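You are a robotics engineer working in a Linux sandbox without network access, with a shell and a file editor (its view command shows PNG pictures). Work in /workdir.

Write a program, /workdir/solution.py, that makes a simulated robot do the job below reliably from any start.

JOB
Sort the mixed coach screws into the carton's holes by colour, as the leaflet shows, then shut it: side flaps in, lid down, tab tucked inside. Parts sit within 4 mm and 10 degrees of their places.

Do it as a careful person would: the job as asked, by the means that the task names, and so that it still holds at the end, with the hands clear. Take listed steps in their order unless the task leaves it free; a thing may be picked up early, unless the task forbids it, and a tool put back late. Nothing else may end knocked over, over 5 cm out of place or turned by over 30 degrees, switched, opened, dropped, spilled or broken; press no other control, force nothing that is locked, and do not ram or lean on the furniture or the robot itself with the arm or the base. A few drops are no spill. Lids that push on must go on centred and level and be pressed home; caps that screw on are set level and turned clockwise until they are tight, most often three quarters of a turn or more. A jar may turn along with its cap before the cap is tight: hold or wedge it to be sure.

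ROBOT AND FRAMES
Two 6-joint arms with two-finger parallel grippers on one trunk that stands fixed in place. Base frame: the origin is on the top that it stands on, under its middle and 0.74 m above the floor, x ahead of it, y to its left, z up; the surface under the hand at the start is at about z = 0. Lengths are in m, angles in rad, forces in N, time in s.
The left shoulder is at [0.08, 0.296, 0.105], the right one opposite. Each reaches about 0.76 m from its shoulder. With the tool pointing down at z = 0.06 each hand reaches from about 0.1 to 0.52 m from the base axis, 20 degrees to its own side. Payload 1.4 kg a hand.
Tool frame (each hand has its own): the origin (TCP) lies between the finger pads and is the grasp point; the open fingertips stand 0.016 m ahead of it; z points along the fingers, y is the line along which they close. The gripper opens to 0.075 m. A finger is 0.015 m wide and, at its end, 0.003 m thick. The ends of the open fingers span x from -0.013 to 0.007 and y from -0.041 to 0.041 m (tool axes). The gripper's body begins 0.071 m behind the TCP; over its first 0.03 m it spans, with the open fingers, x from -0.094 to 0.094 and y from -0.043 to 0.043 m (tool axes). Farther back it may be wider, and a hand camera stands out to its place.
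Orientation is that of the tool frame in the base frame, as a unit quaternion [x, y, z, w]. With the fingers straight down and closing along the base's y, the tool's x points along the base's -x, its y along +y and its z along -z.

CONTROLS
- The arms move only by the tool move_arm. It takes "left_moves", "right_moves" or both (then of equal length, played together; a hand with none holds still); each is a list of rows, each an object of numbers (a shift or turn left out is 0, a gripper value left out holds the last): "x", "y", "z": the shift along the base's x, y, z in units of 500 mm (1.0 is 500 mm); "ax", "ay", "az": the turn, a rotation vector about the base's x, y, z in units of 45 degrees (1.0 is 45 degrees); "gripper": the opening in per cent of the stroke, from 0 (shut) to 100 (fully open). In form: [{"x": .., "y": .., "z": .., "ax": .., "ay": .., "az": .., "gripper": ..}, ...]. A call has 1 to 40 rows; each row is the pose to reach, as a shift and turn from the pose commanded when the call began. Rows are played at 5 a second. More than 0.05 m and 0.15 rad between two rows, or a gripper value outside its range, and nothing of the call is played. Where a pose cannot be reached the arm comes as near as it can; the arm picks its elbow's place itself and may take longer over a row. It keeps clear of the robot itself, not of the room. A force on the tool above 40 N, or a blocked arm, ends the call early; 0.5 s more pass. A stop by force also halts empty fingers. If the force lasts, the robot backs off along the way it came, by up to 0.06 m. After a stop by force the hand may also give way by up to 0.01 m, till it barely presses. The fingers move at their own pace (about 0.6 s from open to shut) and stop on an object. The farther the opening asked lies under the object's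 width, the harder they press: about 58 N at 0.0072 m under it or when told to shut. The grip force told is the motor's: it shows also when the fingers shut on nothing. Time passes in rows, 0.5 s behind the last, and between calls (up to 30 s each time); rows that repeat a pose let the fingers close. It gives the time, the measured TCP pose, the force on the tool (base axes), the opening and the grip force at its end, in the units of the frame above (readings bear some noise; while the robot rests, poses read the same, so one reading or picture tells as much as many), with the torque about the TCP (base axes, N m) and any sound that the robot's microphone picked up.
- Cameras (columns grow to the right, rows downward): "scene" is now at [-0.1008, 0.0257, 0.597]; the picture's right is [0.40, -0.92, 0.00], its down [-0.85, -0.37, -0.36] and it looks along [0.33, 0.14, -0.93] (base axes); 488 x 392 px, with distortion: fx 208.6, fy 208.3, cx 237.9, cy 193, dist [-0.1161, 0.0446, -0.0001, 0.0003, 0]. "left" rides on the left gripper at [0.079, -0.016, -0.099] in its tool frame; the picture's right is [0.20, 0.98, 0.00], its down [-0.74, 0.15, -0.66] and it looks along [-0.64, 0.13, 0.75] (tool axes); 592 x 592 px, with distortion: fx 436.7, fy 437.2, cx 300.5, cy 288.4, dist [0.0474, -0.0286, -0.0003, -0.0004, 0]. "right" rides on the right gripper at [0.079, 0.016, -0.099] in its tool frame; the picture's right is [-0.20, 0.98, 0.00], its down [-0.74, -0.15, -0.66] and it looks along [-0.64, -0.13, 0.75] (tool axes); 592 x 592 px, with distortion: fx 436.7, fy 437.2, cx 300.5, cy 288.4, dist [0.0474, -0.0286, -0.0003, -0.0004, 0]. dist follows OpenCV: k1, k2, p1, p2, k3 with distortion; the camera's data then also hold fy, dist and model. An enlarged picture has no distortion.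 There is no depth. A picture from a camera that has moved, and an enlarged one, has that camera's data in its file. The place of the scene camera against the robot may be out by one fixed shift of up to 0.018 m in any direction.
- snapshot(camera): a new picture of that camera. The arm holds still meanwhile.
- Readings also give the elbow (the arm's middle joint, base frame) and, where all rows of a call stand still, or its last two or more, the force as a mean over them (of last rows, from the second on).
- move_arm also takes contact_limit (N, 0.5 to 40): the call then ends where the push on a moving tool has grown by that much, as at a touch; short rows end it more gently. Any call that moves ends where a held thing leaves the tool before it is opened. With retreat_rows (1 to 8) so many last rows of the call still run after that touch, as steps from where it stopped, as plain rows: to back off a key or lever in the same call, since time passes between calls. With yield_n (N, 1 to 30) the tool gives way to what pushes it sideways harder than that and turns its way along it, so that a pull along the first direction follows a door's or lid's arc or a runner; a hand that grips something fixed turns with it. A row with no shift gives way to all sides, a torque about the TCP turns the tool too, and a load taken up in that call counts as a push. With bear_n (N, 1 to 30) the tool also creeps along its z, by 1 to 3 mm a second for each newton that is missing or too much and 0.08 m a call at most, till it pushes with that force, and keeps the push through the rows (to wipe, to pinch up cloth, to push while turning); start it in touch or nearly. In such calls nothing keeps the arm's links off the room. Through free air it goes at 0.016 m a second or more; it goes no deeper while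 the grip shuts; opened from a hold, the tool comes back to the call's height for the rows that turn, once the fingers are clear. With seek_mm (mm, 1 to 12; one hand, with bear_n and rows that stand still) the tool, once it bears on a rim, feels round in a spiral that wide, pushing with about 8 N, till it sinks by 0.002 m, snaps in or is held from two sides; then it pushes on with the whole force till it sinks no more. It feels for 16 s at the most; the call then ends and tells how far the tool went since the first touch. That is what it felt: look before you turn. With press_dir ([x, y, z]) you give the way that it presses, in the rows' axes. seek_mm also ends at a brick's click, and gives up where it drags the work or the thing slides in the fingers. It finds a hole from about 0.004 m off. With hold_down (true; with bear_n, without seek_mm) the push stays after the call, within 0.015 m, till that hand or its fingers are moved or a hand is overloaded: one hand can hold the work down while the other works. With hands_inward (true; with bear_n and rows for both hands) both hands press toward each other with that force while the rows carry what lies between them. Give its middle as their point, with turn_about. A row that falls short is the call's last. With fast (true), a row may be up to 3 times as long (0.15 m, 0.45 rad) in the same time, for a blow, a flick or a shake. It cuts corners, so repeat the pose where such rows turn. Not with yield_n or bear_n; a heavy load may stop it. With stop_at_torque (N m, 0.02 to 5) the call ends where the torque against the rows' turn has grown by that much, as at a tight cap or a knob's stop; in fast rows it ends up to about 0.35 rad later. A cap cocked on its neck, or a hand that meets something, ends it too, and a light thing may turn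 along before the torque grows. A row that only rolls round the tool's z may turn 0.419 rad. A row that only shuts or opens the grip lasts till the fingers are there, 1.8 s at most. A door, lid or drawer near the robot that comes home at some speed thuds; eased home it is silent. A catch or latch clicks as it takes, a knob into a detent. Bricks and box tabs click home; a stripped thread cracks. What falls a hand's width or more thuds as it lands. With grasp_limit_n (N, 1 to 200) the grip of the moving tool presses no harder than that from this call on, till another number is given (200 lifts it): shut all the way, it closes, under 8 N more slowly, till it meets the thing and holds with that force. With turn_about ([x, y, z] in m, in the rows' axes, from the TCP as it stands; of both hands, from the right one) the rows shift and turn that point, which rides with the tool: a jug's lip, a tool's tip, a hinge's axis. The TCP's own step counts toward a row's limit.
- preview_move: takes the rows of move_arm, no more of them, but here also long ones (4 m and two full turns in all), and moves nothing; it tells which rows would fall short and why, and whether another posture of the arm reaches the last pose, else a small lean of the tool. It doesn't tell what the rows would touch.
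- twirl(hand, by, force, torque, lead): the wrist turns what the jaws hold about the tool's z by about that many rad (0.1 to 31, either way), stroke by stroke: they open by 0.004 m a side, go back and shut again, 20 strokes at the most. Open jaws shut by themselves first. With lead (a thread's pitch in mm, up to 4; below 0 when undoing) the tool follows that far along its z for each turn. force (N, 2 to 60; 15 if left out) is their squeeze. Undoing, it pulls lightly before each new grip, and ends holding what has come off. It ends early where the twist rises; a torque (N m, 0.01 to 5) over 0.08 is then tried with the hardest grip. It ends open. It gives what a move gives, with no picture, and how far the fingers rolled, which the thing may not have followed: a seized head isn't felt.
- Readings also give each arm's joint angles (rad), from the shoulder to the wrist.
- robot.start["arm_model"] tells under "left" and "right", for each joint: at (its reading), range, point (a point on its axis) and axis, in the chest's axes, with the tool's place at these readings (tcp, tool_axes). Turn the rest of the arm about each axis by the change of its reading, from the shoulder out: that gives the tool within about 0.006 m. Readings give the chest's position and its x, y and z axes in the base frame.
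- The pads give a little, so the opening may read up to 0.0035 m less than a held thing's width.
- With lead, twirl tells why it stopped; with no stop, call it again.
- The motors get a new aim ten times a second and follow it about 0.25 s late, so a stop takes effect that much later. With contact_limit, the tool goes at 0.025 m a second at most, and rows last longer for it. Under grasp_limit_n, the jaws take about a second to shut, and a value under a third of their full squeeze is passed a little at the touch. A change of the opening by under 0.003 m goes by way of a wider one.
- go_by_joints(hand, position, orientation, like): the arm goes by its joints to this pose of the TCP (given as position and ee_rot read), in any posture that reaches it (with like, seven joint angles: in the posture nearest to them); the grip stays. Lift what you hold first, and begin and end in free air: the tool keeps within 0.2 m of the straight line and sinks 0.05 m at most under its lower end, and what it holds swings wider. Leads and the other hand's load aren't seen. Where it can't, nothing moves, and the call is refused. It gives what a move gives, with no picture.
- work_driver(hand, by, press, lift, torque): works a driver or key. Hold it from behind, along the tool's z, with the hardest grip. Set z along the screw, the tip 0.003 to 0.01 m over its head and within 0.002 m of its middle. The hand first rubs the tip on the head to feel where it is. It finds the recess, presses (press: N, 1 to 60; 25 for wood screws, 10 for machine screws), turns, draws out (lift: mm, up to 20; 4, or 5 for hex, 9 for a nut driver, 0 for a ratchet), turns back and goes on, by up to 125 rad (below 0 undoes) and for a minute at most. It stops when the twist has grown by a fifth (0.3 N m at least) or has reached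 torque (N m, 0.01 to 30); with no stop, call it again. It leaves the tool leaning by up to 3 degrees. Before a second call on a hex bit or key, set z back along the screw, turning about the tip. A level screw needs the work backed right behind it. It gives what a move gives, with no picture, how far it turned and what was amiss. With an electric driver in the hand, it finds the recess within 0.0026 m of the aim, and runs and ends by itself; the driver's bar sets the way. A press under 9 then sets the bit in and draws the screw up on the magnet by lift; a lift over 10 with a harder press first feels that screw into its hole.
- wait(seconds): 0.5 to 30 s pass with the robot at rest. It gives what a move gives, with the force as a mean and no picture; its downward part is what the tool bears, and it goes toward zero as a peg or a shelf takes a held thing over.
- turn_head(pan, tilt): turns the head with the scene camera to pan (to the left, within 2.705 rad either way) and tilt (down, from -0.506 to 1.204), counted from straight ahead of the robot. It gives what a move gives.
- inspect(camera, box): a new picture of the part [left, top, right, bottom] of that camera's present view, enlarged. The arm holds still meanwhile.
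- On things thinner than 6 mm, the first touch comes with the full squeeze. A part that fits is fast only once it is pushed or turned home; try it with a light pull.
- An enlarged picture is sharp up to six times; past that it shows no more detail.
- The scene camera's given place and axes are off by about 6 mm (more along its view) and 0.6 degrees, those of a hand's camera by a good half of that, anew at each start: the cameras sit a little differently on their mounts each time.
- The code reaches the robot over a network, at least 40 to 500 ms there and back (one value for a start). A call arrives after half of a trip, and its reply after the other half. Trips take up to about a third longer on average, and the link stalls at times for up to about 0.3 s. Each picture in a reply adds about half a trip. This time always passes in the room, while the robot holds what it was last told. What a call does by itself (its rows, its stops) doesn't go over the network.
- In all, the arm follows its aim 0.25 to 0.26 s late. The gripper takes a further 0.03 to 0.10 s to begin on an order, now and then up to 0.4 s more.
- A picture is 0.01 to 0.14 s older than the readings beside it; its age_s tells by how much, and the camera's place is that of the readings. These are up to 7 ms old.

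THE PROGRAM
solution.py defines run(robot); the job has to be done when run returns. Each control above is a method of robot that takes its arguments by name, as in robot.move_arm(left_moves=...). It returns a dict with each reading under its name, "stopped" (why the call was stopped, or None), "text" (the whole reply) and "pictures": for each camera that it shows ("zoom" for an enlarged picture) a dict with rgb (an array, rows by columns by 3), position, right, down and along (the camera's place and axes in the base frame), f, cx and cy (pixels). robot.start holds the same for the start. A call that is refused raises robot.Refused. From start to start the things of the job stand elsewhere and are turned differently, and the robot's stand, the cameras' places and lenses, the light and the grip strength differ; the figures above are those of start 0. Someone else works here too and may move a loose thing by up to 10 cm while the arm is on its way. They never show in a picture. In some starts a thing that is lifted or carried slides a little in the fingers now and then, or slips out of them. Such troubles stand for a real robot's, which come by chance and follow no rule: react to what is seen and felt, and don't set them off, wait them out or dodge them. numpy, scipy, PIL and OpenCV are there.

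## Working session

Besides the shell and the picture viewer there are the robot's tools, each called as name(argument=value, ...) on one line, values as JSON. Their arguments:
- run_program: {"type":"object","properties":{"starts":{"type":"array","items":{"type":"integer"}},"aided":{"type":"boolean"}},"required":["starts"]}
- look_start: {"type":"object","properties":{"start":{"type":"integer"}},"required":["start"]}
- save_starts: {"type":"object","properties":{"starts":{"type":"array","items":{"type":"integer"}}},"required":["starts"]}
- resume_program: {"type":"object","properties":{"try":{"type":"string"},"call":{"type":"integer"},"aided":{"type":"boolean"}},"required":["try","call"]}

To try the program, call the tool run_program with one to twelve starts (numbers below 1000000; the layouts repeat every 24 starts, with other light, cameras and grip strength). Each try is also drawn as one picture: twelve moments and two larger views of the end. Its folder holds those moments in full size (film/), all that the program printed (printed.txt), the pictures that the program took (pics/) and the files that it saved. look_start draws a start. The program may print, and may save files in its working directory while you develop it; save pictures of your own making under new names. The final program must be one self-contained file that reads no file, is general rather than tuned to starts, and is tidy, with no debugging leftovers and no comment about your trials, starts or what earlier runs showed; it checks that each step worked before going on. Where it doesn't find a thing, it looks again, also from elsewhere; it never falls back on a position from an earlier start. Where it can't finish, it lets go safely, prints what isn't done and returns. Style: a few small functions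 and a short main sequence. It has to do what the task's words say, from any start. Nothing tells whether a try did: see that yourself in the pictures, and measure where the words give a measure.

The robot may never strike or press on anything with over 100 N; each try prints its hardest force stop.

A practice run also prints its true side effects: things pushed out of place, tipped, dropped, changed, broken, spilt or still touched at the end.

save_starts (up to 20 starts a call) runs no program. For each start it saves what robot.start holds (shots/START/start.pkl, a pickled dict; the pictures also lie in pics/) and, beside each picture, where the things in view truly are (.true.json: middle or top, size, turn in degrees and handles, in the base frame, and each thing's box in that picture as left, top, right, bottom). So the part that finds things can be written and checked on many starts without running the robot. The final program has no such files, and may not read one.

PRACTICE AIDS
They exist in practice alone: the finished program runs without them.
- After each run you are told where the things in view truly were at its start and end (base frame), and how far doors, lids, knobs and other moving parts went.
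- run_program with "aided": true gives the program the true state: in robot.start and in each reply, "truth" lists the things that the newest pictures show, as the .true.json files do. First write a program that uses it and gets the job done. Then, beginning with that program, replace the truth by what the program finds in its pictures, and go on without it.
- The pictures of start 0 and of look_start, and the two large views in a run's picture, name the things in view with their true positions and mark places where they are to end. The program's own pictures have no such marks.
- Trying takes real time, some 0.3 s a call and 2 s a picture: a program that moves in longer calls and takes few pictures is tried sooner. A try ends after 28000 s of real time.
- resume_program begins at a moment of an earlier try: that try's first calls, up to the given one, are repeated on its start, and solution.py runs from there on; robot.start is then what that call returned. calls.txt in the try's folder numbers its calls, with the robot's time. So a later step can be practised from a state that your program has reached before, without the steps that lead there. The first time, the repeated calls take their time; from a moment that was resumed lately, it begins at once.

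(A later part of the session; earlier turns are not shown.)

```bash
cd /workdir; ls -R runs/004_start15; cat runs/004_start15/calls.txt; head -c 5000 runs/004_start15/printed.txt; cat > dev/mont.py <<'E'
import sys,cv2,numpy as np
def mont(files,out,cols=3,scale=1.0,rot=False):
    ims=[cv2.imread(f) for f in files]
    ims=[cv2.resize(i,None,fx=scale,fy=scale,interpolation=cv2.INTER_CUBIC if scale>1 else cv2.INTER_AREA) for i in ims]
    h=max(i.shape[0] for i in ims); w=max(i.shape[1] for i in ims)
    rows=(len(ims)+cols-1)//cols
    m=np.zeros((rows*h,cols*w,3),np.uint8)
    for k,i in enumerate(ims):
        i=i.copy()
        cv2.putText(i,files[k].split('/')[-1],(3,14),0,0.45,(0,255,255),1)
        m[k//cols*h:k//cols*h+i.shape[0],k%cols*w:k%cols*w+i.shape[1]]=i
    cv2.imwrite(out,m)
if __name__=='__main__':
    mont(sys.argv[4:],sys.argv[1],int(sys.argv[2]),float(sys.argv[3]))
E
python3 dev/mont.py dev/v.png 3 1.2 runs/004_start15/pics/00[1-9]*png
```

```text
runs/004_start15:
calls.txt
film
film.png
pics
printed.txt
solution.py

runs/004_start15/film:
00_0s.png
01_0s.png
02_0s.png
03_0s.png
04_0s.png
05_0s.png
06_4s.png
07_4s.png
08_4s.png
09_4s.png
10_4s.png
11_4s.png

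runs/004_start15/pics:
000_left.json
000_left.png
000_right.json
000_right.png
000_scene.json
000_scene.png
002_zoom.json
002_zoom.png
003_zoom.json
003_zoom.png
004_zoom.json
004_zoom.png
005_zoom.json
005_zoom.png
006_zoom.json
006_zoom.png
007_zoom.json
007_zoom.png
008_zoom.json
008_zoom.png
009_zoom.json
009_zoom.png
1 1.4 s turn_head
2 1.5 s inspect
3 1.8 s inspect
4 2.1 s inspect
5 2.3 s inspect
6 2.6 s inspect
7 2.9 s inspect
8 3.1 s inspect
9 3.4 s inspect
[{"name": "coach screw carton", "centre": [0.178, 0.154, 0.028], "size": [0.15, 0.09, 0.056], "yaw": -82.0, "tilt": 0, "foot_top_z": [0.0, 0.056]}, {"name": "yellow coach screw", "centre": [0.146, 0.476, 0.029], "size": [0.013, 0.015, 0.046], "yaw": -98.0, "tilt": 0, "foot_top_z": [0.006, 0.052]}, {"name": "yellow coach screw", "centre": [0.188, 0.419, 0.029], "size": [0.013, 0.015, 0.046], "yaw": -98.0, "tilt": 0, "foot_top_z": [0.006, 0.052]}, {"name": "yellow coach screw", "centre": [0.239, -0.072, 0.029], "size": [0.013, 0.015, 0.046], "yaw": -72.0, "tilt": 0, "foot_top_z": [0.006, 0.052]}, {"name": "yellow coach screw", "centre": [0.271, -0.009, 0.029], "size": [0.013, 0.015, 0.046], "yaw": -72.0, "tilt": 0, "foot_top_z": [0.006, 0.052]}, {"name": "black coach screw", "centre": [0.139, 0.426, 0.029], "size": [0.013, 0.015, 0.046], "yaw": -98.0, "tilt": 0, "foot_top_z": [0.006, 0.052]}, {"name": "black coach screw", "centre": [0.286, -0.056, 0.029], "size": [0.013, 0.015, 0.046], "yaw": -72.0, "tilt": 0, "foot_top_z": [0.006, 0.052]}, {"name": "zinc coach screw", "centre": [0.196, 0.469, 0.029], "size": [0.013, 0.015, 0.046], "yaw": -98.0, "tilt": 0, "foot_top_z": [0.006, 0.052]}, {"name": "zinc coach screw", "centre": [0.223, -0.024, 0.029], "size": [0.013, 0.015, 0.046], "yaw": -72.0, "tilt": 0, "foot_top_z":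 [0.006, 0.052]}, {"name": "screw block", "centre": [0.167, 0.448, 0.014], "size": [0.11, 0.11, 0.028], "yaw": -98.0, "tilt": 0, "foot_top_z": [0.0, 0.028]}, {"name": "leaflet", "centre": [0.361, 0.335, 0.133], "size": [0.42, 0.193, 0.265], "yaw": -94.0, "tilt": 0, "foot_top_z": [0.0, 0.265]}, {"name": "left coach screw carton flap", "centre": [0.165, 0.239, 0.069], "moves": "turns", "axis": [-0.99, -0.14, 0.0], "pivot": [0.167, 0.228, 0.057], "now": 132.0, "shut_open": [0.0, 200.0]}, {"name": "screw block", "centre": [0.255, -0.04, 0.014], "size": [0.11, 0.11, 0.028], "yaw": -72.0, "tilt": 0, "foot_top_z": [0.0, 0.028]}, {"name": "coach screw carton lid", "centre": [0.25, 0.164, 0.091], "moves": "turns", "axis": [-0.14, 0.99, 0.0], "pivot": [0.222, 0.16, 0.058], "now": 129.3, "shut_open": [0.0, 200.0]}, {"name": "coach screw carton tab", "centre": [0.274, 0.168, 0.131], "moves": "turns", "axis": [-0.14, 0.99, 0.0], "pivot": [0.277, 0.168, 0.124], "now": 31.6, "shut_open": [5.0, 100.0]}, {"name": "right coach screw carton flap", "centre": [0.19, 0.067, 0.068], "moves": "turns", "axis": [0.99, 0.14, 0.0], "pivot": [0.188, 0.08, 0.057], "now": 138.0, "shut_open": [0.0, 200.0]}]
time: 1.4
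left_position: [0.1676, 0.5487, 0.1224]
left_ee_rot: [-0.001, 1.0, 0.006, 0.003]
left_ft_force: [0.6, 0.0, -0.2]
left_ft_torque: [-0.01, 0.04, 0.01]
left_finger_gap: 0.0749
left_finger_force: 0.1
left_joint angles: [-1.023, 0.061, 0.0, 1.773, 1.295, 1.573, -1.021]
left_elbow: [0.0775, 0.335, 0.3694]
right_position: [0.3976, -0.2965, 0.1084]
right_ee_rot: [-0.001, 1.0, 0.002, -0.006]
right_ft_force: [-0.5, 0.1, -0.9]
right_ft_torque: [0.0, -0.01, 0.01]
right_finger_gap: 0.0751
right_finger_force: 0.1
right_joint angles: [0.007, 0.44, 0.0, 1.354, 1.36, 1.566, 0.005]
right_elbow: [0.1921, -0.298, 0.3423]
chest position: [-0.0001, 0.0, 0.1051]
chest axes: [[1.0, 0.0, 0.0], [0.0, 1.0, 0.0], [0.0, 0.0, 1.0]]
head pan, tilt: [0.499, 0.85]
{'position': array([-0.0775,  0.0449,  0.625 ]), 'right': array([ 0.4786, -0.878 ,  0.    ]), 'down': array([-0.6591, -0.3593, -0.6606]), 'along': array([ 0.58  ,  0.3162, -0.7507]), 'f': 624.0, 'cx': 250.9, 'cy': 307.8, 'age_s': 0.031, 'rgb': (392, 488, 3)} dict_keys(['stopped', 'text', '2.22 times; it has an f, cx and cy of its own', 'truth', 'pictures'])
{'position': array([-0.0775,  0.0449,  0.625 ]), 'right': array([ 0.4786, -0.878 ,  0.    ]), 'down': array([-0.6591, -0.3593, -0.6606]), 'along': array([ 0.58  ,  0.3162, -0.7507]), 'f': 1152.5, 'cx': 469.9, 'cy': 568.5, 'age_s': 0.034, 'rgb': (392, 488, 3)} dict_keys(['stopped', 'text', '4.10 times; it has an f, cx and cy of its own', 'truth', 'pictures'])
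{'position': array([-0.0775,  0.0449,  0.625 ]), 'right': array([ 0.4786, -0.878 ,  0.    ]), 'down': array([-0.6591, -0.3593, -0.6606]), 'along': array([ 0.58  ,  0.3162, -0.7507]), 'f': 1155.8, 'cx': 42.5, 'cy': 569.0, 'age_s': 0.037, 'rgb': (392, 488, 3)} dict_keys(['stopped', 'text', '4.11 times; it has an f, cx and cy of its own', 'truth', 'pictures'])
{'position': array([-0.0775,  0.0449,  0.625 ]), 'right': array([ 0.4786, -0.878 ,  0.    ]), 'down': array([-0.6591, -0.3593, -0.6606]), 'along': array([ 0.58  ,  0.3162, -0.7507]), 'f': 1196.3, 'cx': 474.3, 'cy': 274.4, 'age_s': 0.041, 'rgb': (392, 488, 3)} dict_keys(['stopped', 'text', '4.26 times; it has an f, cx and cy of its own', 'truth', 'pictures'])
{'position': array([-0.0775,  0.0449,  0.625 ]), 'right': array([ 0.4786, -0.878 ,  0.    ]), 'down': array([-0.6591, -0.3593, -0.6606]), 'along': array([ 0.58  ,  0.3162, -0.7507]), 'f': 1198.7, 'cx': 38.7, 'cy': 274.6, 'age_s': 0.034, 'rgb': (392, 488, 3)} dict_keys(['stop
```

View /workdir/dev/v.png

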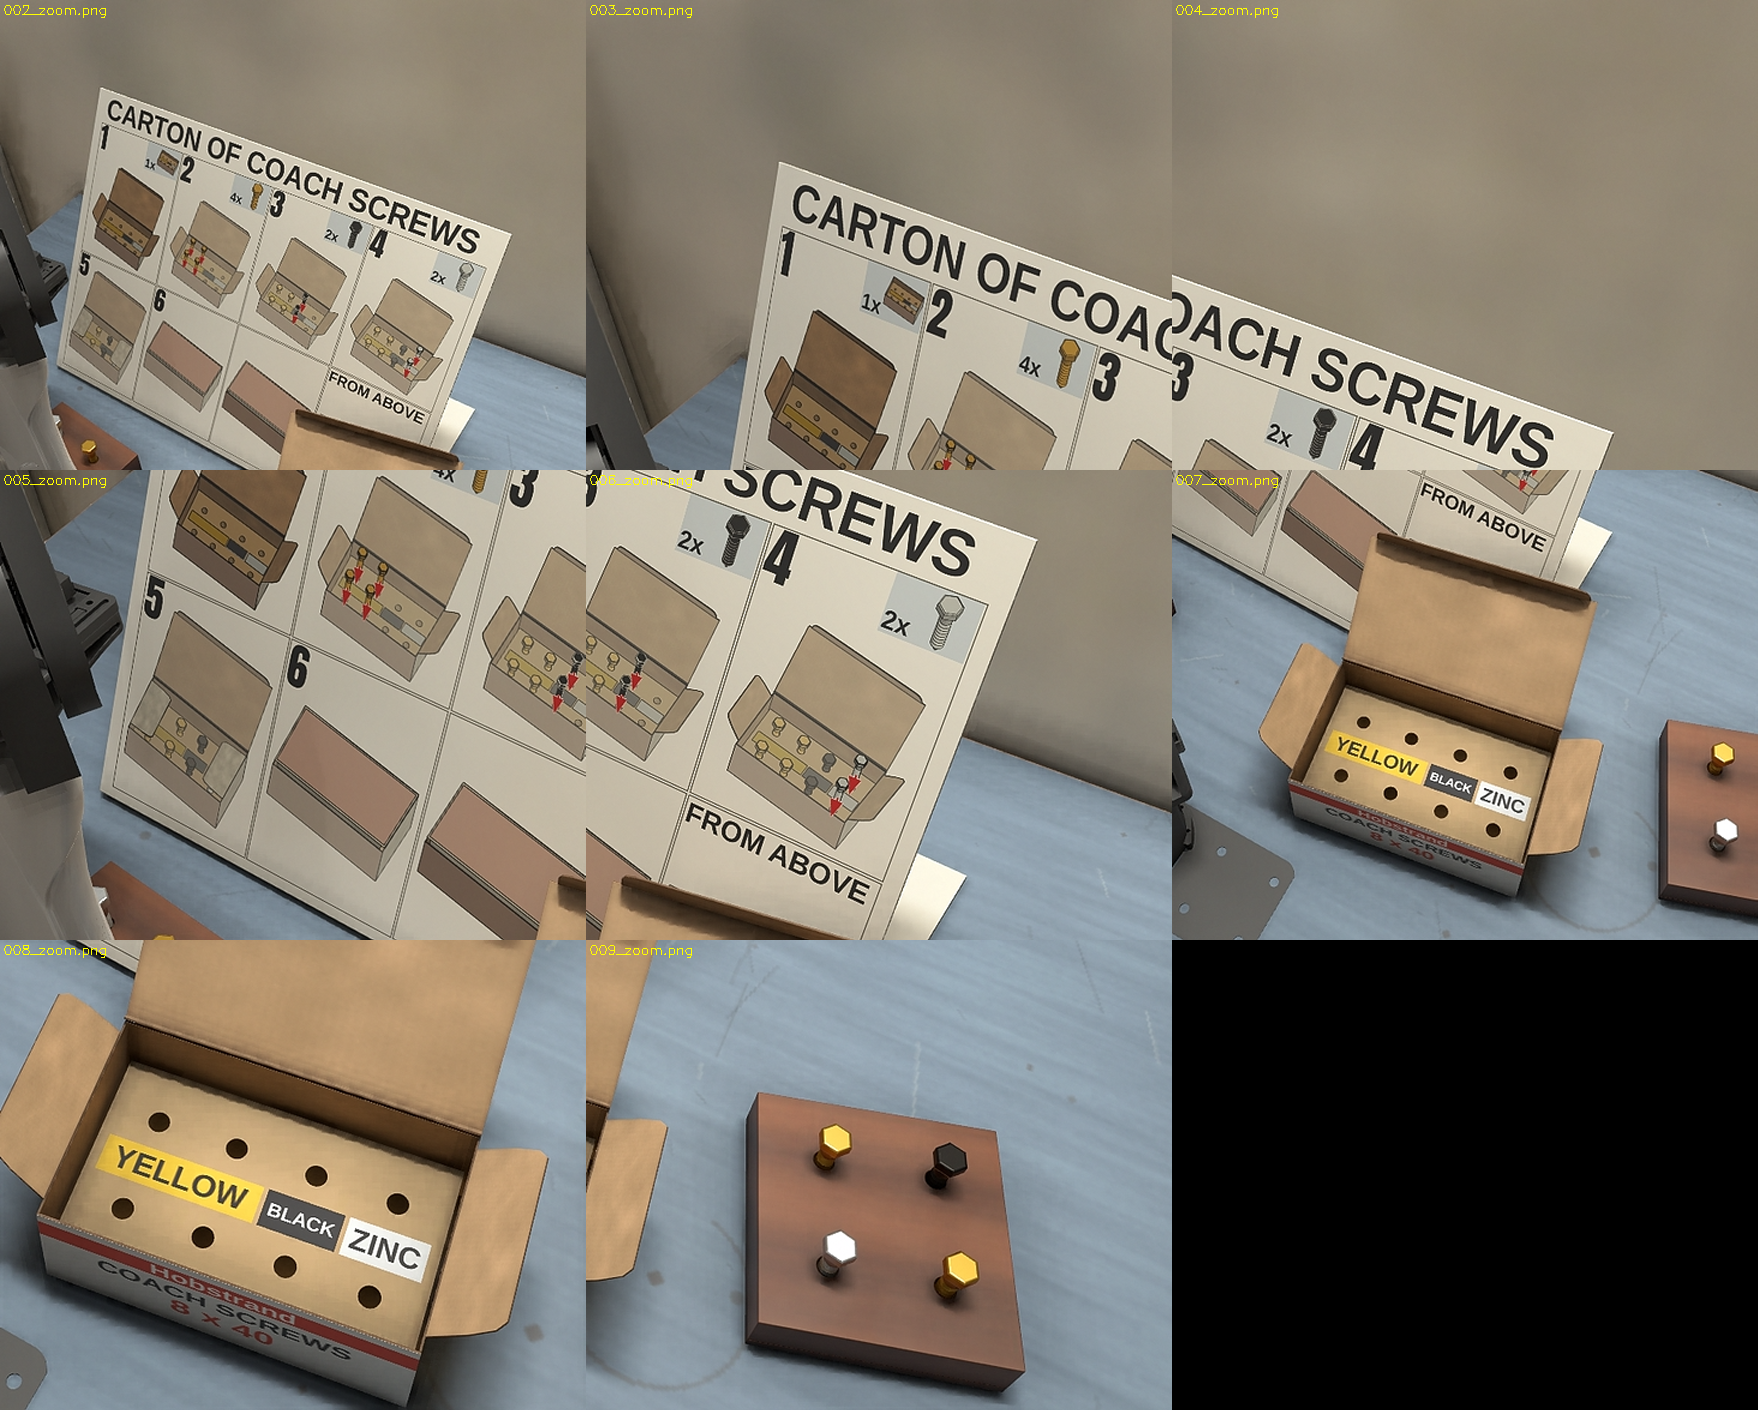

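View /workdir/runs/004_start15/film.png

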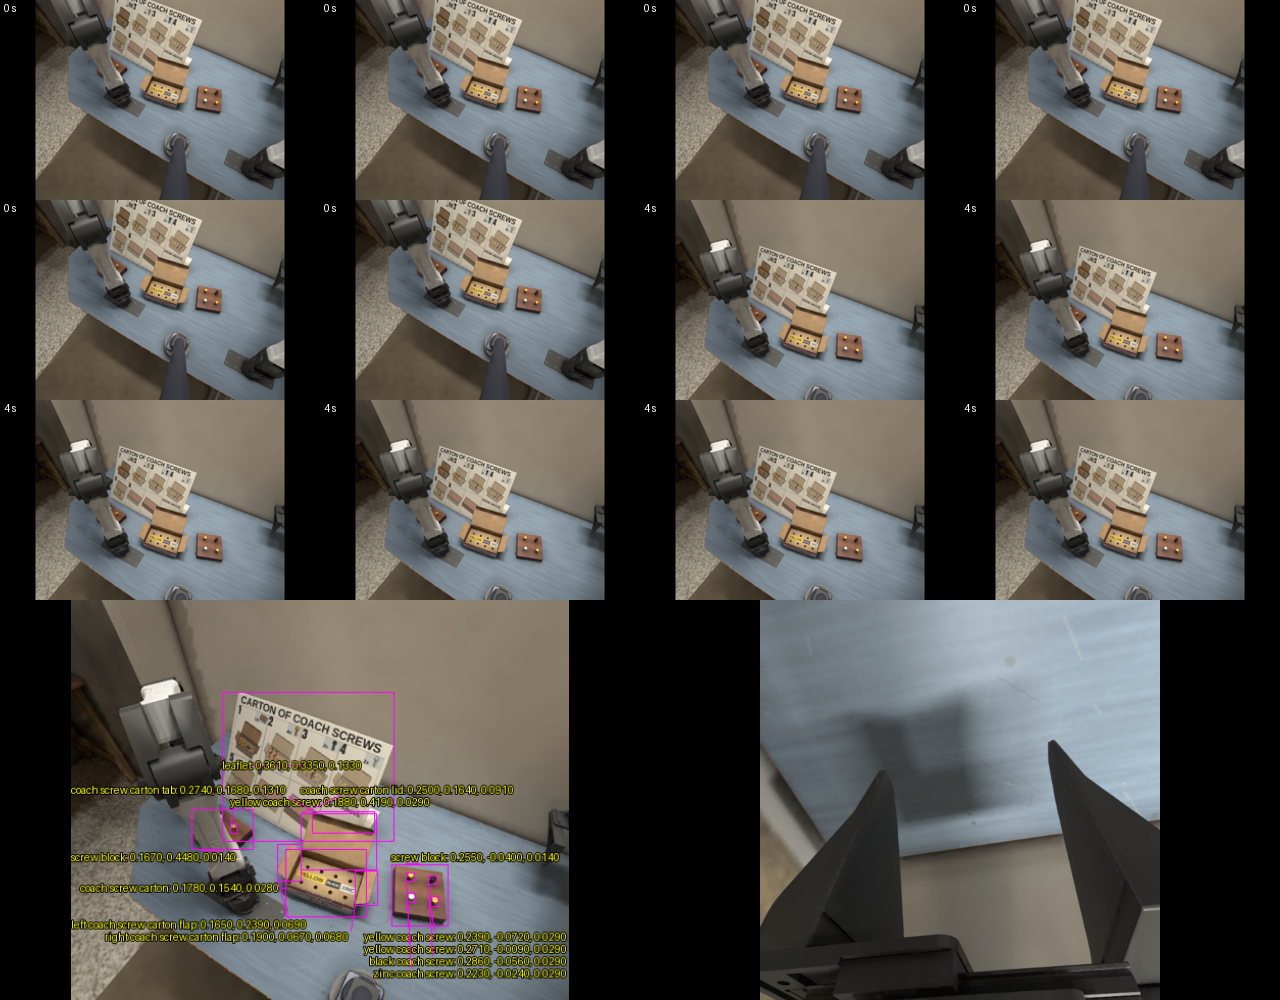

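```bash
cd /workdir
cat > solution.py <<'E'
import numpy as np, json, time
from scipy.spatial.transform import Rotation as Rot
def rows(d,w,g=None,n=None):
    d=np.array(d,float);w=np.array(w,float)
    n=n or max(1,int(np.ceil(max(np.linalg.norm(d)/0.03,np.linalg.norm(w)/0.12))))
    out=[]
    for k in range(1,n+1):
        a=d*k/n/0.5;b=w*k/n/(np.pi/4)
        r=dict(x=a[0],y=a[1],z=a[2],ax=b[0],ay=b[1],az=b[2])
        r={k:float(v) for k,v in r.items()}
        if g is not None:r['gripper']=g
        out.append(r)
    return out
def proj(c,p):
    d=np.array(p)-c['position'];z=d@c['along']
    return np.array([c['cx']+c['f']*(d@c['right'])/z,c['cy']+c['f']*(d@c['down'])/z])
def run(robot):
    robot.turn_head(pan=-0.4,tilt=0.8)
    cam=robot.snapshot(camera='scene')['pictures']['scene']
    def look(r):
        u,v=proj(cam,np.array(r['right_position'])+[0,0,0.06])
        robot.inspect(camera='scene',box=[int(u-70),int(v-56),int(u+70),int(v+56)])
    r=robot.move_arm(right_moves=rows([-0.1,0.1,0.1],[0,0,0]))
    print(r['text'],r.keys(),r['pictures'].keys());look(r)
    r=robot.move_arm(right_moves=rows([0,0,0],[0,0,1.57],g=0))
    print(r['text']);look(r)
    r=robot.move_arm(right_moves=rows([0,0,0],[0,-0.8,0],g=0))
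    print(r['text']);look(r)
    robot.snapshot(camera='right')
    r=robot.move_arm(right_moves=rows([0,0,0],[0,0.8,0],g=17))
    robot.snapshot(camera='right')
    r=robot.move_arm(right_moves=rows([0,0,0],[0.8,0,0],g=17))
    print(r['text']);look(r)
    r=robot.move_arm(right_moves=rows([0,0,0],[-0.8,0,0],g=30))
    robot.snapshot(camera='right')
    print(r['right_position'])
    for d in [[.002,0,0]]*4+[[-.002,0,0]]*4+[[0,.002,0]]*4+[[0,-.002,0]]*4+[[0,0,.002]]*4+[[0,0,-.002]]*4:
        r=robot.move_arm(right_moves=rows(d,[0,0,0]))
        print(d,r['time'],r['right_position'],r['right_ee_rot'],r['right_ft_force'])
    print(robot.preview_move(right_moves=rows([0,0.5,-0.1],[0,0,0]))['text'])
E
```

```text
(no output)
```

run_program(starts=[15])

```text
start 15: the program ran to its end; ended at 39 s after 40 calls; force stops 0; side effects: none; picture: runs/005_start15/film.png
truly, at the start (base frame, m): coach screw carton middle [0.178, 0.154, 0.028], turned -82.0 degrees; yellow coach screw middle [0.146, 0.476, 0.029], turned -98.0 degrees; yellow coach screw middle [0.188, 0.419, 0.029], turned -98.0 degrees; yellow coach screw middle [0.239, -0.072, 0.029], turned -72.0 degrees; yellow coach screw middle [0.271, -0.009, 0.029], turned -72.0 degrees; black coach screw middle [0.139, 0.426, 0.029], turned -98.0 degrees; black coach screw middle [0.286, -0.056, 0.029], turned -72.0 degrees; zinc coach screw middle [0.196, 0.469, 0.029], turned -98.0 degrees; zinc coach screw middle [0.223, -0.024, 0.029], turned -72.0 degrees; screw block middle [0.167, 0.448, 0.014], turned -98.0 degrees; leaflet middle [0.361, 0.335, 0.133], turned -94.0 degrees; left coach screw carton flap middle [0.165, 0.239, 0.069], turned to 132.0 degrees (shut 0.0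, open 200.0); screw block middle [0.255, -0.04, 0.014], turned -72.0 degrees; coach screw carton lid middle [0.25, 0.164, 0.091], turned to 129.3 degrees (shut 0.0, open 200.0); coach screw carton tab middle [0.274, 0.168, 0.131], turned to 31.6 degrees (shut 5.0, open 100.0); right coach screw carton flap middle [0.19, 0.067, 0.068], turned to 138.0 degrees (shut 0.0, open 200.0)
truly, at the end (base frame, m): coach screw carton middle [0.178, 0.154, 0.028], turned -82.0 degrees; yellow coach screw middle [0.146, 0.476, 0.029], turned -98.0 degrees; yellow coach screw middle [0.188, 0.419, 0.029], turned -98.0 degrees; yellow coach screw middle [0.239, -0.072, 0.029], turned -72.0 degrees; yellow coach screw middle [0.271, -0.009, 0.029], turned -72.0 degrees; black coach screw middle [0.139, 0.426, 0.029], turned -98.0 degrees; black coach screw middle [0.286, -0.056, 0.029], turned -72.0 degrees; zinc coach screw middle [0.196, 0.469, 0.029], turned -98.0 degrees; zinc coach screw middle [0.223, -0.024, 0.029], turned -72.0 degrees; screw block middle [0.167, 0.448, 0.014], turned -98.0 degrees; screw block middle [0.255, -0.04, 0.014], turned -72.0 degrees; leaflet middle [0.361, 0.335, 0.133], turned -94.0 degrees; left coach screw carton flap middle [0.165, 0.239, 0.069], turned to 132.0 degrees (shut 0.0, open 200.0); right coach screw carton flap middle [0.19, 0.067, 0.068], turned to 138.0 degrees (shut 0.0, open 200.0); coach screw carton lid middle [0.25, 0.164, 0.091], turned to 129.3 degrees (shut 0.0, open 200.0); coach screw carton tab middle [0.274, 0.168, 0.131], turned to 31.6 degrees (shut 5.0, open 100.0)
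truly, parts that move: left coach screw carton flap turns from 0 (shut) to 200 (open) degrees: 132 at the start, 132 to 132 on the way, 132 at the end; coach screw carton lid turns from 0 (shut) to 200 (open) degrees: 129.3 at the start, 129.3 to 129.3 on the way, 129.3 at the end; coach screw carton tab turns from 5 (shut) to 100 (open) degrees: 31.6 at the start, 31.6 to 31.6 on the way, 31.6 at the end; right coach screw carton flap turns from 0 (shut) to 200 (open) degrees: 138 at the start, 138 to 138 on the way, 138 at the end
lt: [-0.4, 0.799]
[0.3335, -0.2334, 0.171]
[0.002, 0, 0] 18.2 [0.3351, -0.2331, 0.1709] [-0.706, 0.708, -0.001, -0.001] [-0.3, -0.7, -0.6]
[0.002, 0, 0] 19.1 [0.337, -0.2327, 0.1709] [-0.707, 0.708, -0.002, -0.003] [-0.8, -0.3, -0.9]
[0.002, 0, 0] 20.0 [0.3391, -0.232, 0.1707] [-0.706, 0.708, -0.002, -0.002] [-0.6, -0.1, -0.4]
[0.002, 0, 0] 20.9 [0.3419, -0.232, 0.1704] [-0.706, 0.708, -0.002, -0.002] [-1.4, -0.4, -0.5]
[-0.002, 0, 0] 21.7 [0.3409, -0.2318, 0.1701] [-0.707, 0.707, -0.002, -0.003] [1.7, 0.9, 1.7]
[-0.002, 0, 0] 22.6 [0.3398, -0.2319, 0.1701] [-0.707, 0.707, -0.002, -0.003] [1.3, 0.8, -0.6]
[-0.002, 0, 0] 23.5 [0.3365, -0.2324, 0.1696] [-0.706, 0.708, -0.001, -0.004] [0.4, 0.1, -0.4]
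[-0.002, 0, 0] 24.4 [0.3342, -0.2323, 0.1702] [-0.706, 0.708, -0.001, -0.004] [1.5, -0.1, 0.6]
[0, 0.002, 0] 25.3 [0.3338, -0.2313, 0.1702] [-0.706, 0.708, -0.001, -0.004] [0.0, 0.5, 0.0]
[0, 0.002, 0] 26.1 [0.3335, -0.2291, 0.1707] [-0.706, 0.708, -0.001, -0.004] [-0.4, 0.3, -0.3]
[0, 0.002, 0] 27.0 [0.3331, -0.227, 0.1705] [-0.707, 0.707, -0.001, -0.004] [-0.2, 0.0, -0.7]
[0, 0.002, 0] 27.9 [0.3334, -0.2255, 0.1708] [-0.707, 0.707, -0.001, -0.002] [0.5, 0.2, -0.1]
[0, -0.002, 0] 28.8 [0.334, -0.227, 0.171] [-0.706, 0.708, -0.001, -0.002] [2.6, 1.2, 0.6]
[0, -0.002, 0] 29.7 [0.3343, -0.2274, 0.1708] [-0.706, 0.708, -0.002, -0.003] [0.0, 0.2, -0.6]
[0, -0.002, 0] 30.6 [0.3343, -0.2289, 0.1705] [-0.706, 0.708, -0.001, -0.004] [0.1, 0.4, 0.7]
[0, -0.002, 0] 31.4 [0.3346, -0.2311, 0.1698] [-0.706, 0.708, -0.001, -0.004] [0.0, 0.0, -0.1]
[0, 0, 0.002] 32.3 [0.3347, -0.2313, 0.1704] [-0.706, 0.708, -0.001, -0.004] [0.9, 0.6, -1.3]
[0, 0, 0.002] 33.2 [0.3366, -0.2302, 0.1735] [-0.706, 0.708, -0.004, 0.001] [-0.6, 0.3, -0.9]
[0, 0, 0.002] 34.1 [0.337, -0.2298, 0.174] [-0.706, 0.708, -0.004, 0.002] [0.2, 0.1, -1.2]
[0, 0, 0.002] 35.0 [0.3376, -0.2299, 0.1753] [-0.706, 0.708, -0.004, 0.004] [0.5, -0.2, 0.2]
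[0, 0, -0.002] 35.8 [0.3376, -0.2299, 0.1752] [-0.706, 0.708, -0.004, 0.004] [-0.3, 1.2, 0.0]
[0, 0, -0.002] 36.7 [0.3367, -0.2306, 0.1738] [-0.706, 0.708, -0.004, 0.003] [1.7, 2.3, 0.5]
[0, 0, -0.002] 37.6 [0.336, -0.2313, 0.1724] [-0.706, 0.708, -0.003, 0.0] [-0.1, 0.1, 0.3]
[0, 0, -0.002] 38.5 [0.3347, -0.2317, 0.1704] [-0.706, 0.708, -0.001, -0.004] [-0.5, 1.6, -0.1]
right hand would fall short: row 8, 9, 10, 11, 12, 13, 14, 15, 16, 17 (row 8: joint 4 at its end (1 is at the shoulder); short by 0.02 m and 0.0 rad; no clear posture reaches the last pose from here)
```

```bash
cd /workdir; grep -v -e '^left' -e chest -e head runs/005_start15/printed.txt | head -40; ls runs/005_start15/pics/*png; python3 dev/mont.py dev/v.png 4 1.0 runs/005_start15/pics/0*zoom.png runs/005_start15/pics/0[01][1-9]_right.png  runs/005_start15/pics/010_right.png
```

```text
time: 3.5
right_position: [0.3413, -0.2325, 0.1689]
right_ee_rot: [0.0, 1.0, 0.006, 0.008]
right_ft_force: [1.9, 0.4, 1.4]
right_ft_torque: [0.0, -0.05, 0.02]
right_finger_gap: 0.0751
right_finger_force: 0.0
right_joint angles: [0.201, 0.23, 0.0, 1.391, 1.503, 1.562, 0.201]
right_elbow: [0.1363, -0.2812, 0.3599]
right hand out of reach, approached as far as the arm can: row 4 (row 4: joint 4 at its end (1 is at the shoulder); short by 0.006 m and 0.0 rad)
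right joints allow a turn about the tool's z of: [1.92, -2.269]
time: 7.3
right_position: [0.3359, -0.2331, 0.1699]
right_ee_rot: [-0.706, 0.708, 0.0, -0.005]
right_ft_force: [0.6, -0.4, 0.8]
right_ft_torque: [0.0, 0.01, 0.02]
right_finger_gap: 0.0
right_finger_force: 38.1
right_joint angles: [0.384, 0.117, 0.0, 1.524, 1.508, 1.574, -1.185]
right_elbow: [0.1073, -0.2798, 0.3669]
right joints allow a turn about the tool's z of: [3.491, -0.873]
time: 9.7
right_position: [0.3339, -0.233, 0.171]
right_ee_rot: [-0.651, 0.655, -0.275, 0.269]
right_ft_force: [0.4, 0.0, 1.3]
right_ft_torque: [0.0, 0.06, 0.02]
right_finger_gap: 0.0
right_finger_force: 37.3
right_joint angles: [0.625, -0.499, 0.0, 2.276, 0.682, 2.009, -1.096]
right_elbow: [-0.0243, -0.3627, 0.3392]
right joints allow a turn about the tool's z of: [3.491, -0.873]
time: 14.7
right_position: [0.334, -0.2325, 0.1718]
right_ee_rot: [0.653, -0.653, -0.27, -0.272]
right_ft_force: [-0.2, -0.1, 0.2]
right_ft_torque: [-0.04, 0.01, 0.03]
right_finger_gap: 0.013
right_finger_force: 0.1
right_joint angles: [-0.07, 0.031, 0.0, 1.679, 1.497, 0.785, -1.67]
right_elbow: [0.0894, -0.3032, 0.3699]
runs/005_start15/pics/000_left.png
runs/005_start15/pics/000_right.png
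runs/005_start15/pics/000_scene.png
runs/005_start15/pics/002_scene.png
runs/005_start15/pics/004_zoom.png
runs/005_start15/pics/007_zoom.png
runs/005_start15/pics/009_zoom.png
runs/005_start15/pics/010_right.png
runs/005_start15/pics/012_right.png
runs/005_start15/pics/015_zoom.png
runs/005_start15/pics/017_right.png
```

View /workdir/dev/v.png

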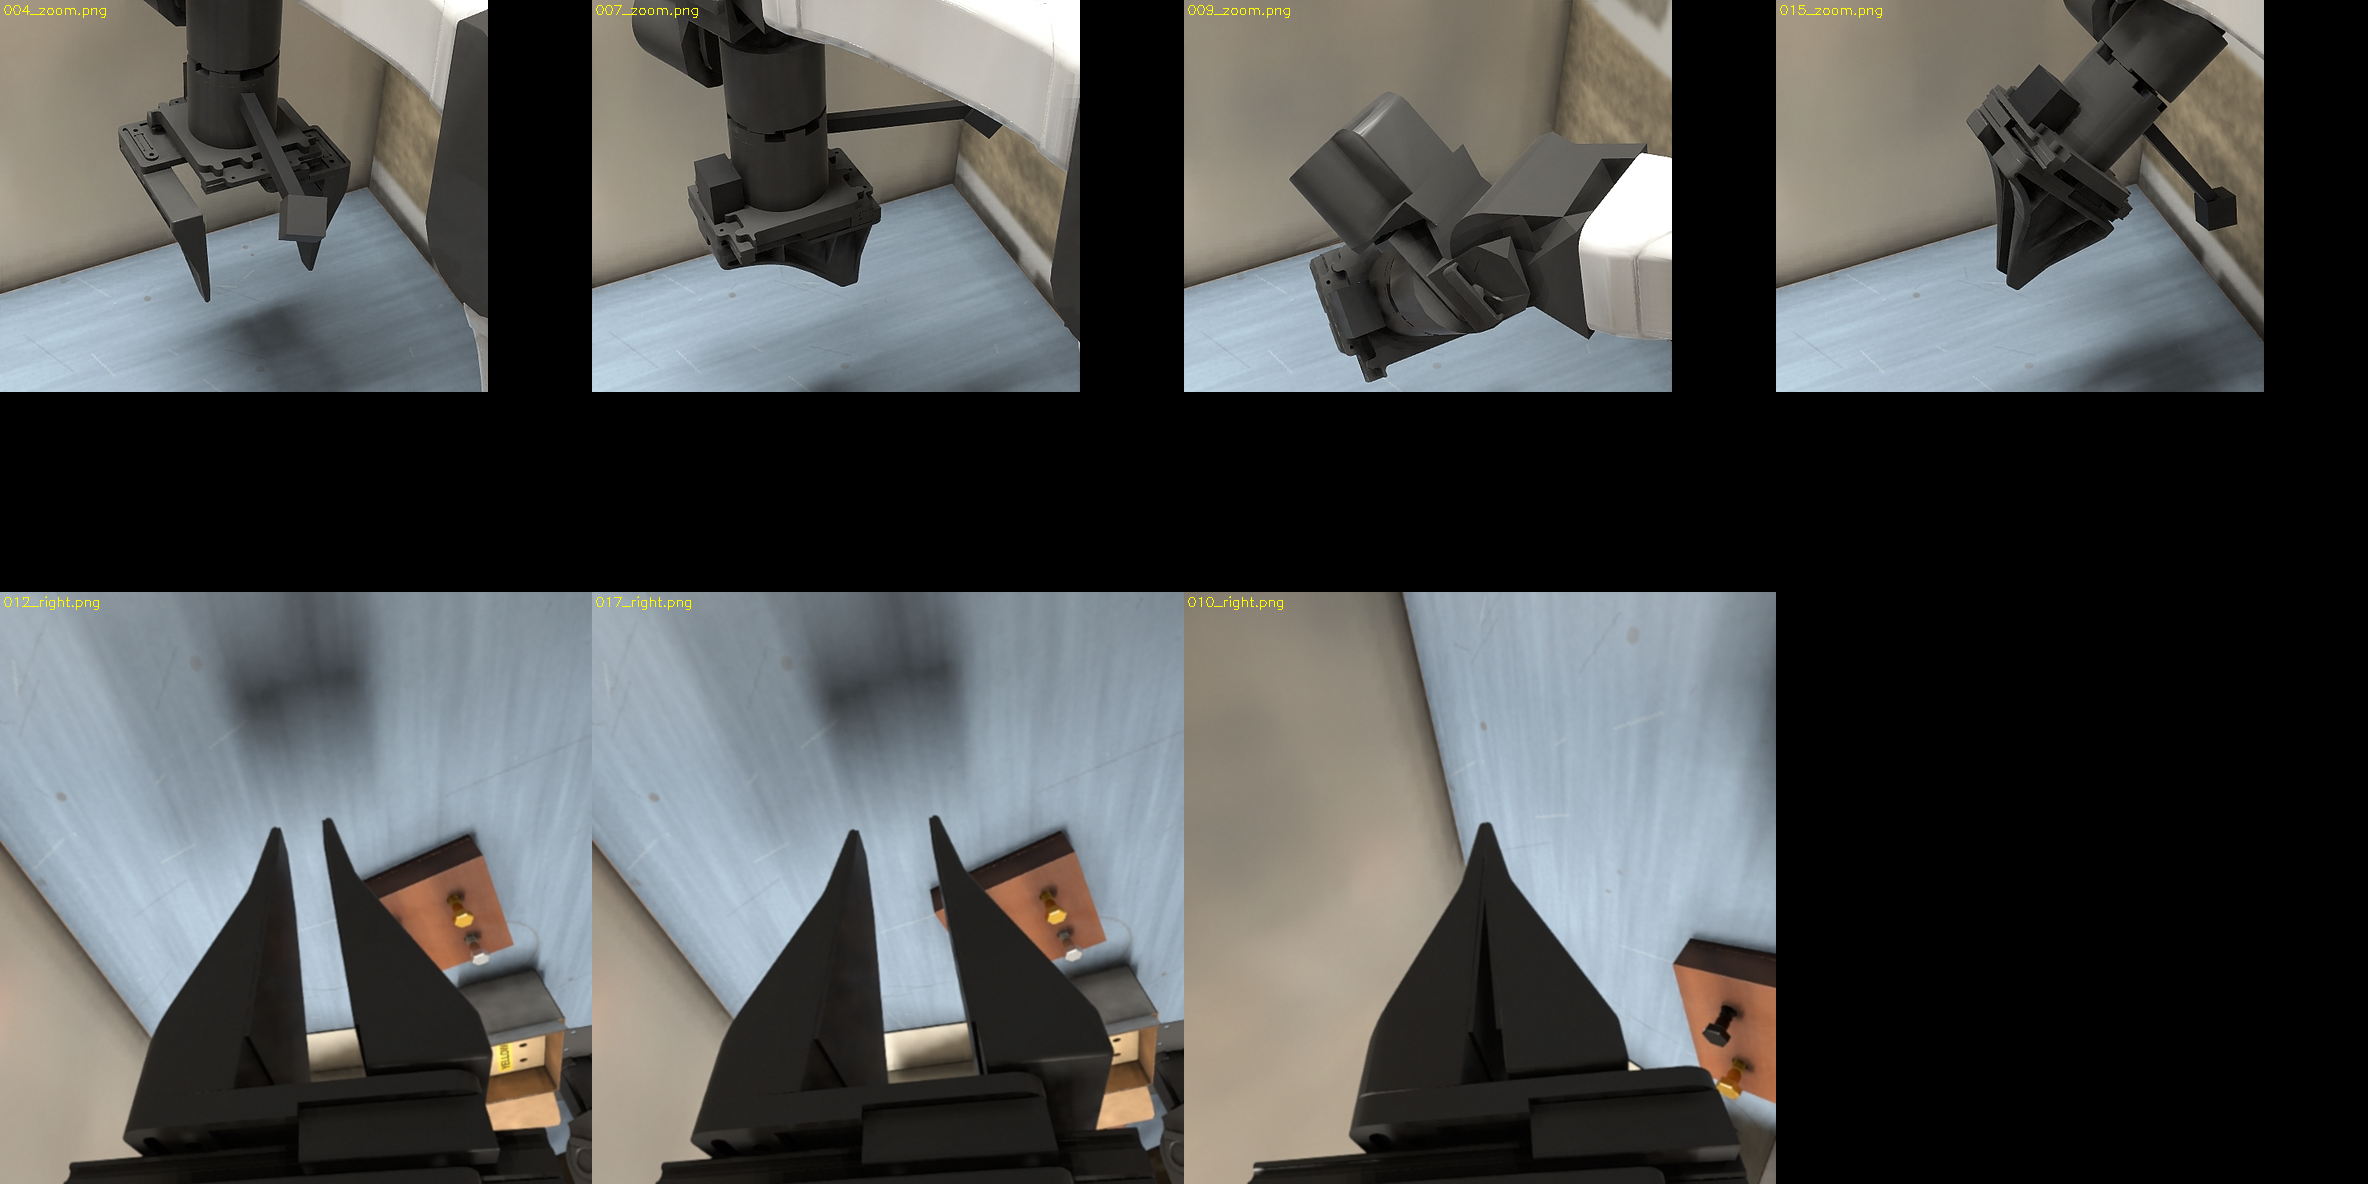

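```bash
cd /workdir; cat runs/005_start15/calls.txt | head -20
```

```text
1 1.8 s turn_head
2 2.0 s snapshot
3 3.5 s move_arm
4 3.7 s inspect
5 7.3 s move_arm
6 7.5 s inspect
7 9.7 s move_arm
8 9.9 s inspect
9 10.2 s snapshot
10 12.3 s move_arm
11 12.5 s snapshot
12 14.7 s move_arm
13 14.9 s inspect
14 17.1 s move_arm
15 17.2 s snapshot
16 18.2 s move_arm
17 19.1 s move_arm
18 20.0 s move_arm
19 20.9 s move_arm
20 21.7 s move_arm
```

```bash
cd /workdir; cat > dev/kin.py <<'E'
import numpy as np,pickle
from scipy.spatial.transform import Rotation as Rot
from scipy.optimize import least_squares
st=pickle.load(open('/workdir/shots/1/start.pkl','rb'))
J=[0,1,3,4,5,6]
class Kin:
    def __init__(s,side,st=st):
        m=st['arm_model'][side]
        s.q0=np.array(m['at'])[J];s.lim=np.array(m['range'])[J]
        c=np.array(st['chest position'])
        s.p=np.array(m['point'])[J]+c;s.a=np.array(m['axis'])[J];s.a/=np.linalg.norm(s.a,axis=1)[:,None]
        s.t=np.array(m['tcp'])+c;s.R=Rot.from_matrix(np.array(m['tool_axes']).T).as_matrix()
    def fk(s,q,jac=False):
        R=np.eye(3);t=np.zeros(3);P=[];A=[]
        for i in range(6):
            P.append(R@s.p[i]+t);A.append(R@s.a[i])
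            Ri=Rot.from_rotvec(s.a[i]*(q[i]-s.q0[i])).as_matrix()
            t=t+R@(s.p[i]-Ri@s.p[i]);R=R@Ri
        p=R@s.t+t
        if jac:
            A=np.array(A);P=np.array(P)
            return p,R@s.R,np.vstack([np.cross(A,p-P).T,A.T]),P
        return p,R@s.R
    def ik(s,p,R,q=None,clip=True):
        if q is None:
            q=s.q0.copy(); q[0]=np.arctan2(p[1]-s.p[0][1],p[0]-s.p[0][0])*s.a[0][2]
            q[5]=0
        q=np.array(q,float)
        for it in range(60):
            pp,RR,Jm,_=s.fk(q,True)
            e=np.r_[p-pp,0.2*Rot.from_matrix(R@RR.T).as_rotvec()];Jm[3:]*=0.2
            if np.linalg.norm(e)<1e-5:break
            dq=np.linalg.solve(Jm.T@Jm+1e-4*np.eye(6),Jm.T@e)
            q+=dq*min(1,0.4/np.abs(dq).max())
            if clip:q=np.clip(q,s.lim[:,0],s.lim[:,1])
        return q,np.linalg.norm(e)
def down(yaw):
    return Rot.from_euler('z',yaw).as_matrix()@np.diag([-1.,1,-1])
if __name__=='__main__':
    k=Kin('right')
    print(k.lim, k.p[0])
    for dy in [0,45,90]:
      print('J6 turn',dy)
      for r in np.arange(0.04,0.6,0.04):
        zs=[z for z in np.arange(0.04,0.3,0.01) if k.ik(np.array([0.06+r,-0.3,z]),down(np.radians(dy)))[1]<1e-3]
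        print(round(r,2),(round(min(zs),2),round(max(zs),2)) if zs else None,np.round(k.ik(np.array([0.06+r,-0.3,0.06]),down(np.radians(dy)))[0],2))
E
python3 dev/kin.py
```

```text
[[-2.58309  3.01942]
 [-1.53589  2.05949]
 [ 0.03491  3.05433]
 [-1.53589  1.53589]
 [ 0.03491  3.10669]
 [-2.05949  2.05949]] [ 0.0601 -0.3     0.0639]
J6 turn 0
0.04 (np.float64(0.04), np.float64(0.1)) [ 0.   -0.79  2.56  1.37  1.57  0.  ]
0.08 (np.float64(0.04), np.float64(0.13)) [ 0.   -0.59  2.5   1.24  1.57  0.  ]
0.12 (np.float64(0.04), np.float64(0.15)) [ 0.   -0.4   2.4   1.14  1.57  0.  ]
0.16 (np.float64(0.04), np.float64(0.17)) [ 0.   -0.23  2.29  1.08  1.57  0.  ]
0.2 (np.float64(0.04), np.float64(0.17)) [ 0.   -0.07  2.16  1.06  1.57  0.  ]
0.24 (np.float64(0.04), np.float64(0.18)) [0.   0.08 2.   1.06 1.57 0.  ]
0.28 (np.float64(0.04), np.float64(0.17)) [0.   0.23 1.83 1.08 1.57 0.  ]
0.32 (np.float64(0.04), np.float64(0.16)) [0.   0.38 1.64 1.13 1.57 0.  ]
0.36 (np.float64(0.04), np.float64(0.14)) [0.   0.53 1.41 1.2  1.57 0.  ]
0.4 (np.float64(0.04), np.float64(0.11)) [0.   0.71 1.12 1.31 1.57 0.  ]
0.44 (np.float64(0.04), np.float64(0.06)) [0.   0.95 0.69 1.5  1.57 0.  ]
0.48 None [0.   1.07 0.48 1.45 1.57 0.  ]
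0.52 None [0.   1.09 0.48 1.37 1.57 0.  ]
0.56 None [0.   1.11 0.48 1.35 1.57 0.  ]
J6 turn 45
0.04 (np.float64(0.04), np.float64(0.1)) [ 0.41 -0.83  2.57  1.4   1.57 -0.37]
0.08 (np.float64(0.04), np.float64(0.13)) [ 0.27 -0.63  2.51  1.26  1.57 -0.51]
0.12 (np.float64(0.04), np.float64(0.15)) [ 0.2  -0.45  2.43  1.16  1.57 -0.58]
0.16 (np.float64(0.04), np.float64(0.17)) [ 0.16 -0.28  2.32  1.1   1.57 -0.62]
0.2 (np.float64(0.04), np.float64(0.17)) [ 0.13 -0.11  2.19  1.06  1.57 -0.65]
0.24 (np.float64(0.04), np.float64(0.18)) [ 0.11  0.04  2.05  1.06  1.57 -0.67]
0.28 (np.float64(0.04), np.float64(0.17)) [ 0.1   0.19  1.88  1.07  1.57 -0.69]
0.32 (np.float64(0.04), np.float64(0.16)) [ 0.09  0.33  1.7   1.11  1.57 -0.7 ]
0.36 (np.float64(0.04), np.float64(0.14)) [ 0.08  0.48  1.48  1.18  1.57 -0.71]
0.4 (np.float64(0.04), np.float64(0.12)) [ 0.07  0.65  1.22  1.27  1.57 -0.71]
0.44 (np.float64(0.04), np.float64(0.08)) [ 0.07  0.87  0.85  1.43  1.57 -0.72]
0.48 None [ 0.06  1.02  0.56  1.53  1.57 -0.73]
0.52 None [ 0.06  1.09  0.48  1.38  1.57 -0.73]
0.56 None [ 0.05  1.11  0.48  1.35  1.57 -0.74]
J6 turn 90
0.04 (np.float64(0.04), np.float64(0.08)) [ 0.83 -0.92  2.59  1.47  1.57 -0.74]
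0.08 (np.float64(0.04), np.float64(0.11)) [ 0.5  -0.76  2.55  1.34  1.57 -1.07]
0.12 (np.float64(0.04), np.float64(0.14)) [ 0.35 -0.57  2.49  1.23  1.57 -1.22]
0.16 (np.float64(0.04), np.float64(0.16)) [ 0.27 -0.4   2.4   1.14  1.57 -1.3 ]
0.2 (np.float64(0.04), np.float64(0.17)) [ 0.22 -0.23  2.29  1.08  1.57 -1.35]
0.24 (np.float64(0.04), np.float64(0.17)) [ 0.18 -0.07  2.16  1.06  1.57 -1.39]
0.28 (np.float64(0.04), np.float64(0.18)) [ 0.16  0.08  2.01  1.06  1.57 -1.41]
0.32 (np.float64(0.04), np.float64(0.17)) [ 0.14  0.22  1.84  1.08  1.57 -1.43]
0.36 (np.float64(0.04), np.float64(0.16)) [ 0.12  0.37  1.64  1.13  1.57 -1.45]
0.4 (np.float64(0.04), np.float64(0.14)) [ 0.11  0.52  1.42  1.2   1.57 -1.46]
0.44 (np.float64(0.04), np.float64(0.11)) [ 0.1   0.7   1.14  1.3   1.57 -1.47]
0.48 (np.float64(0.04), np.float64(0.06)) [ 0.09  0.94  0.72  1.49  1.57 -1.48]
0.52 None [ 0.08  1.29  0.03  1.54  1.57 -1.49]
0.56 None [ 0.08  1.06  0.56  1.36  1.57 -1.51]
```

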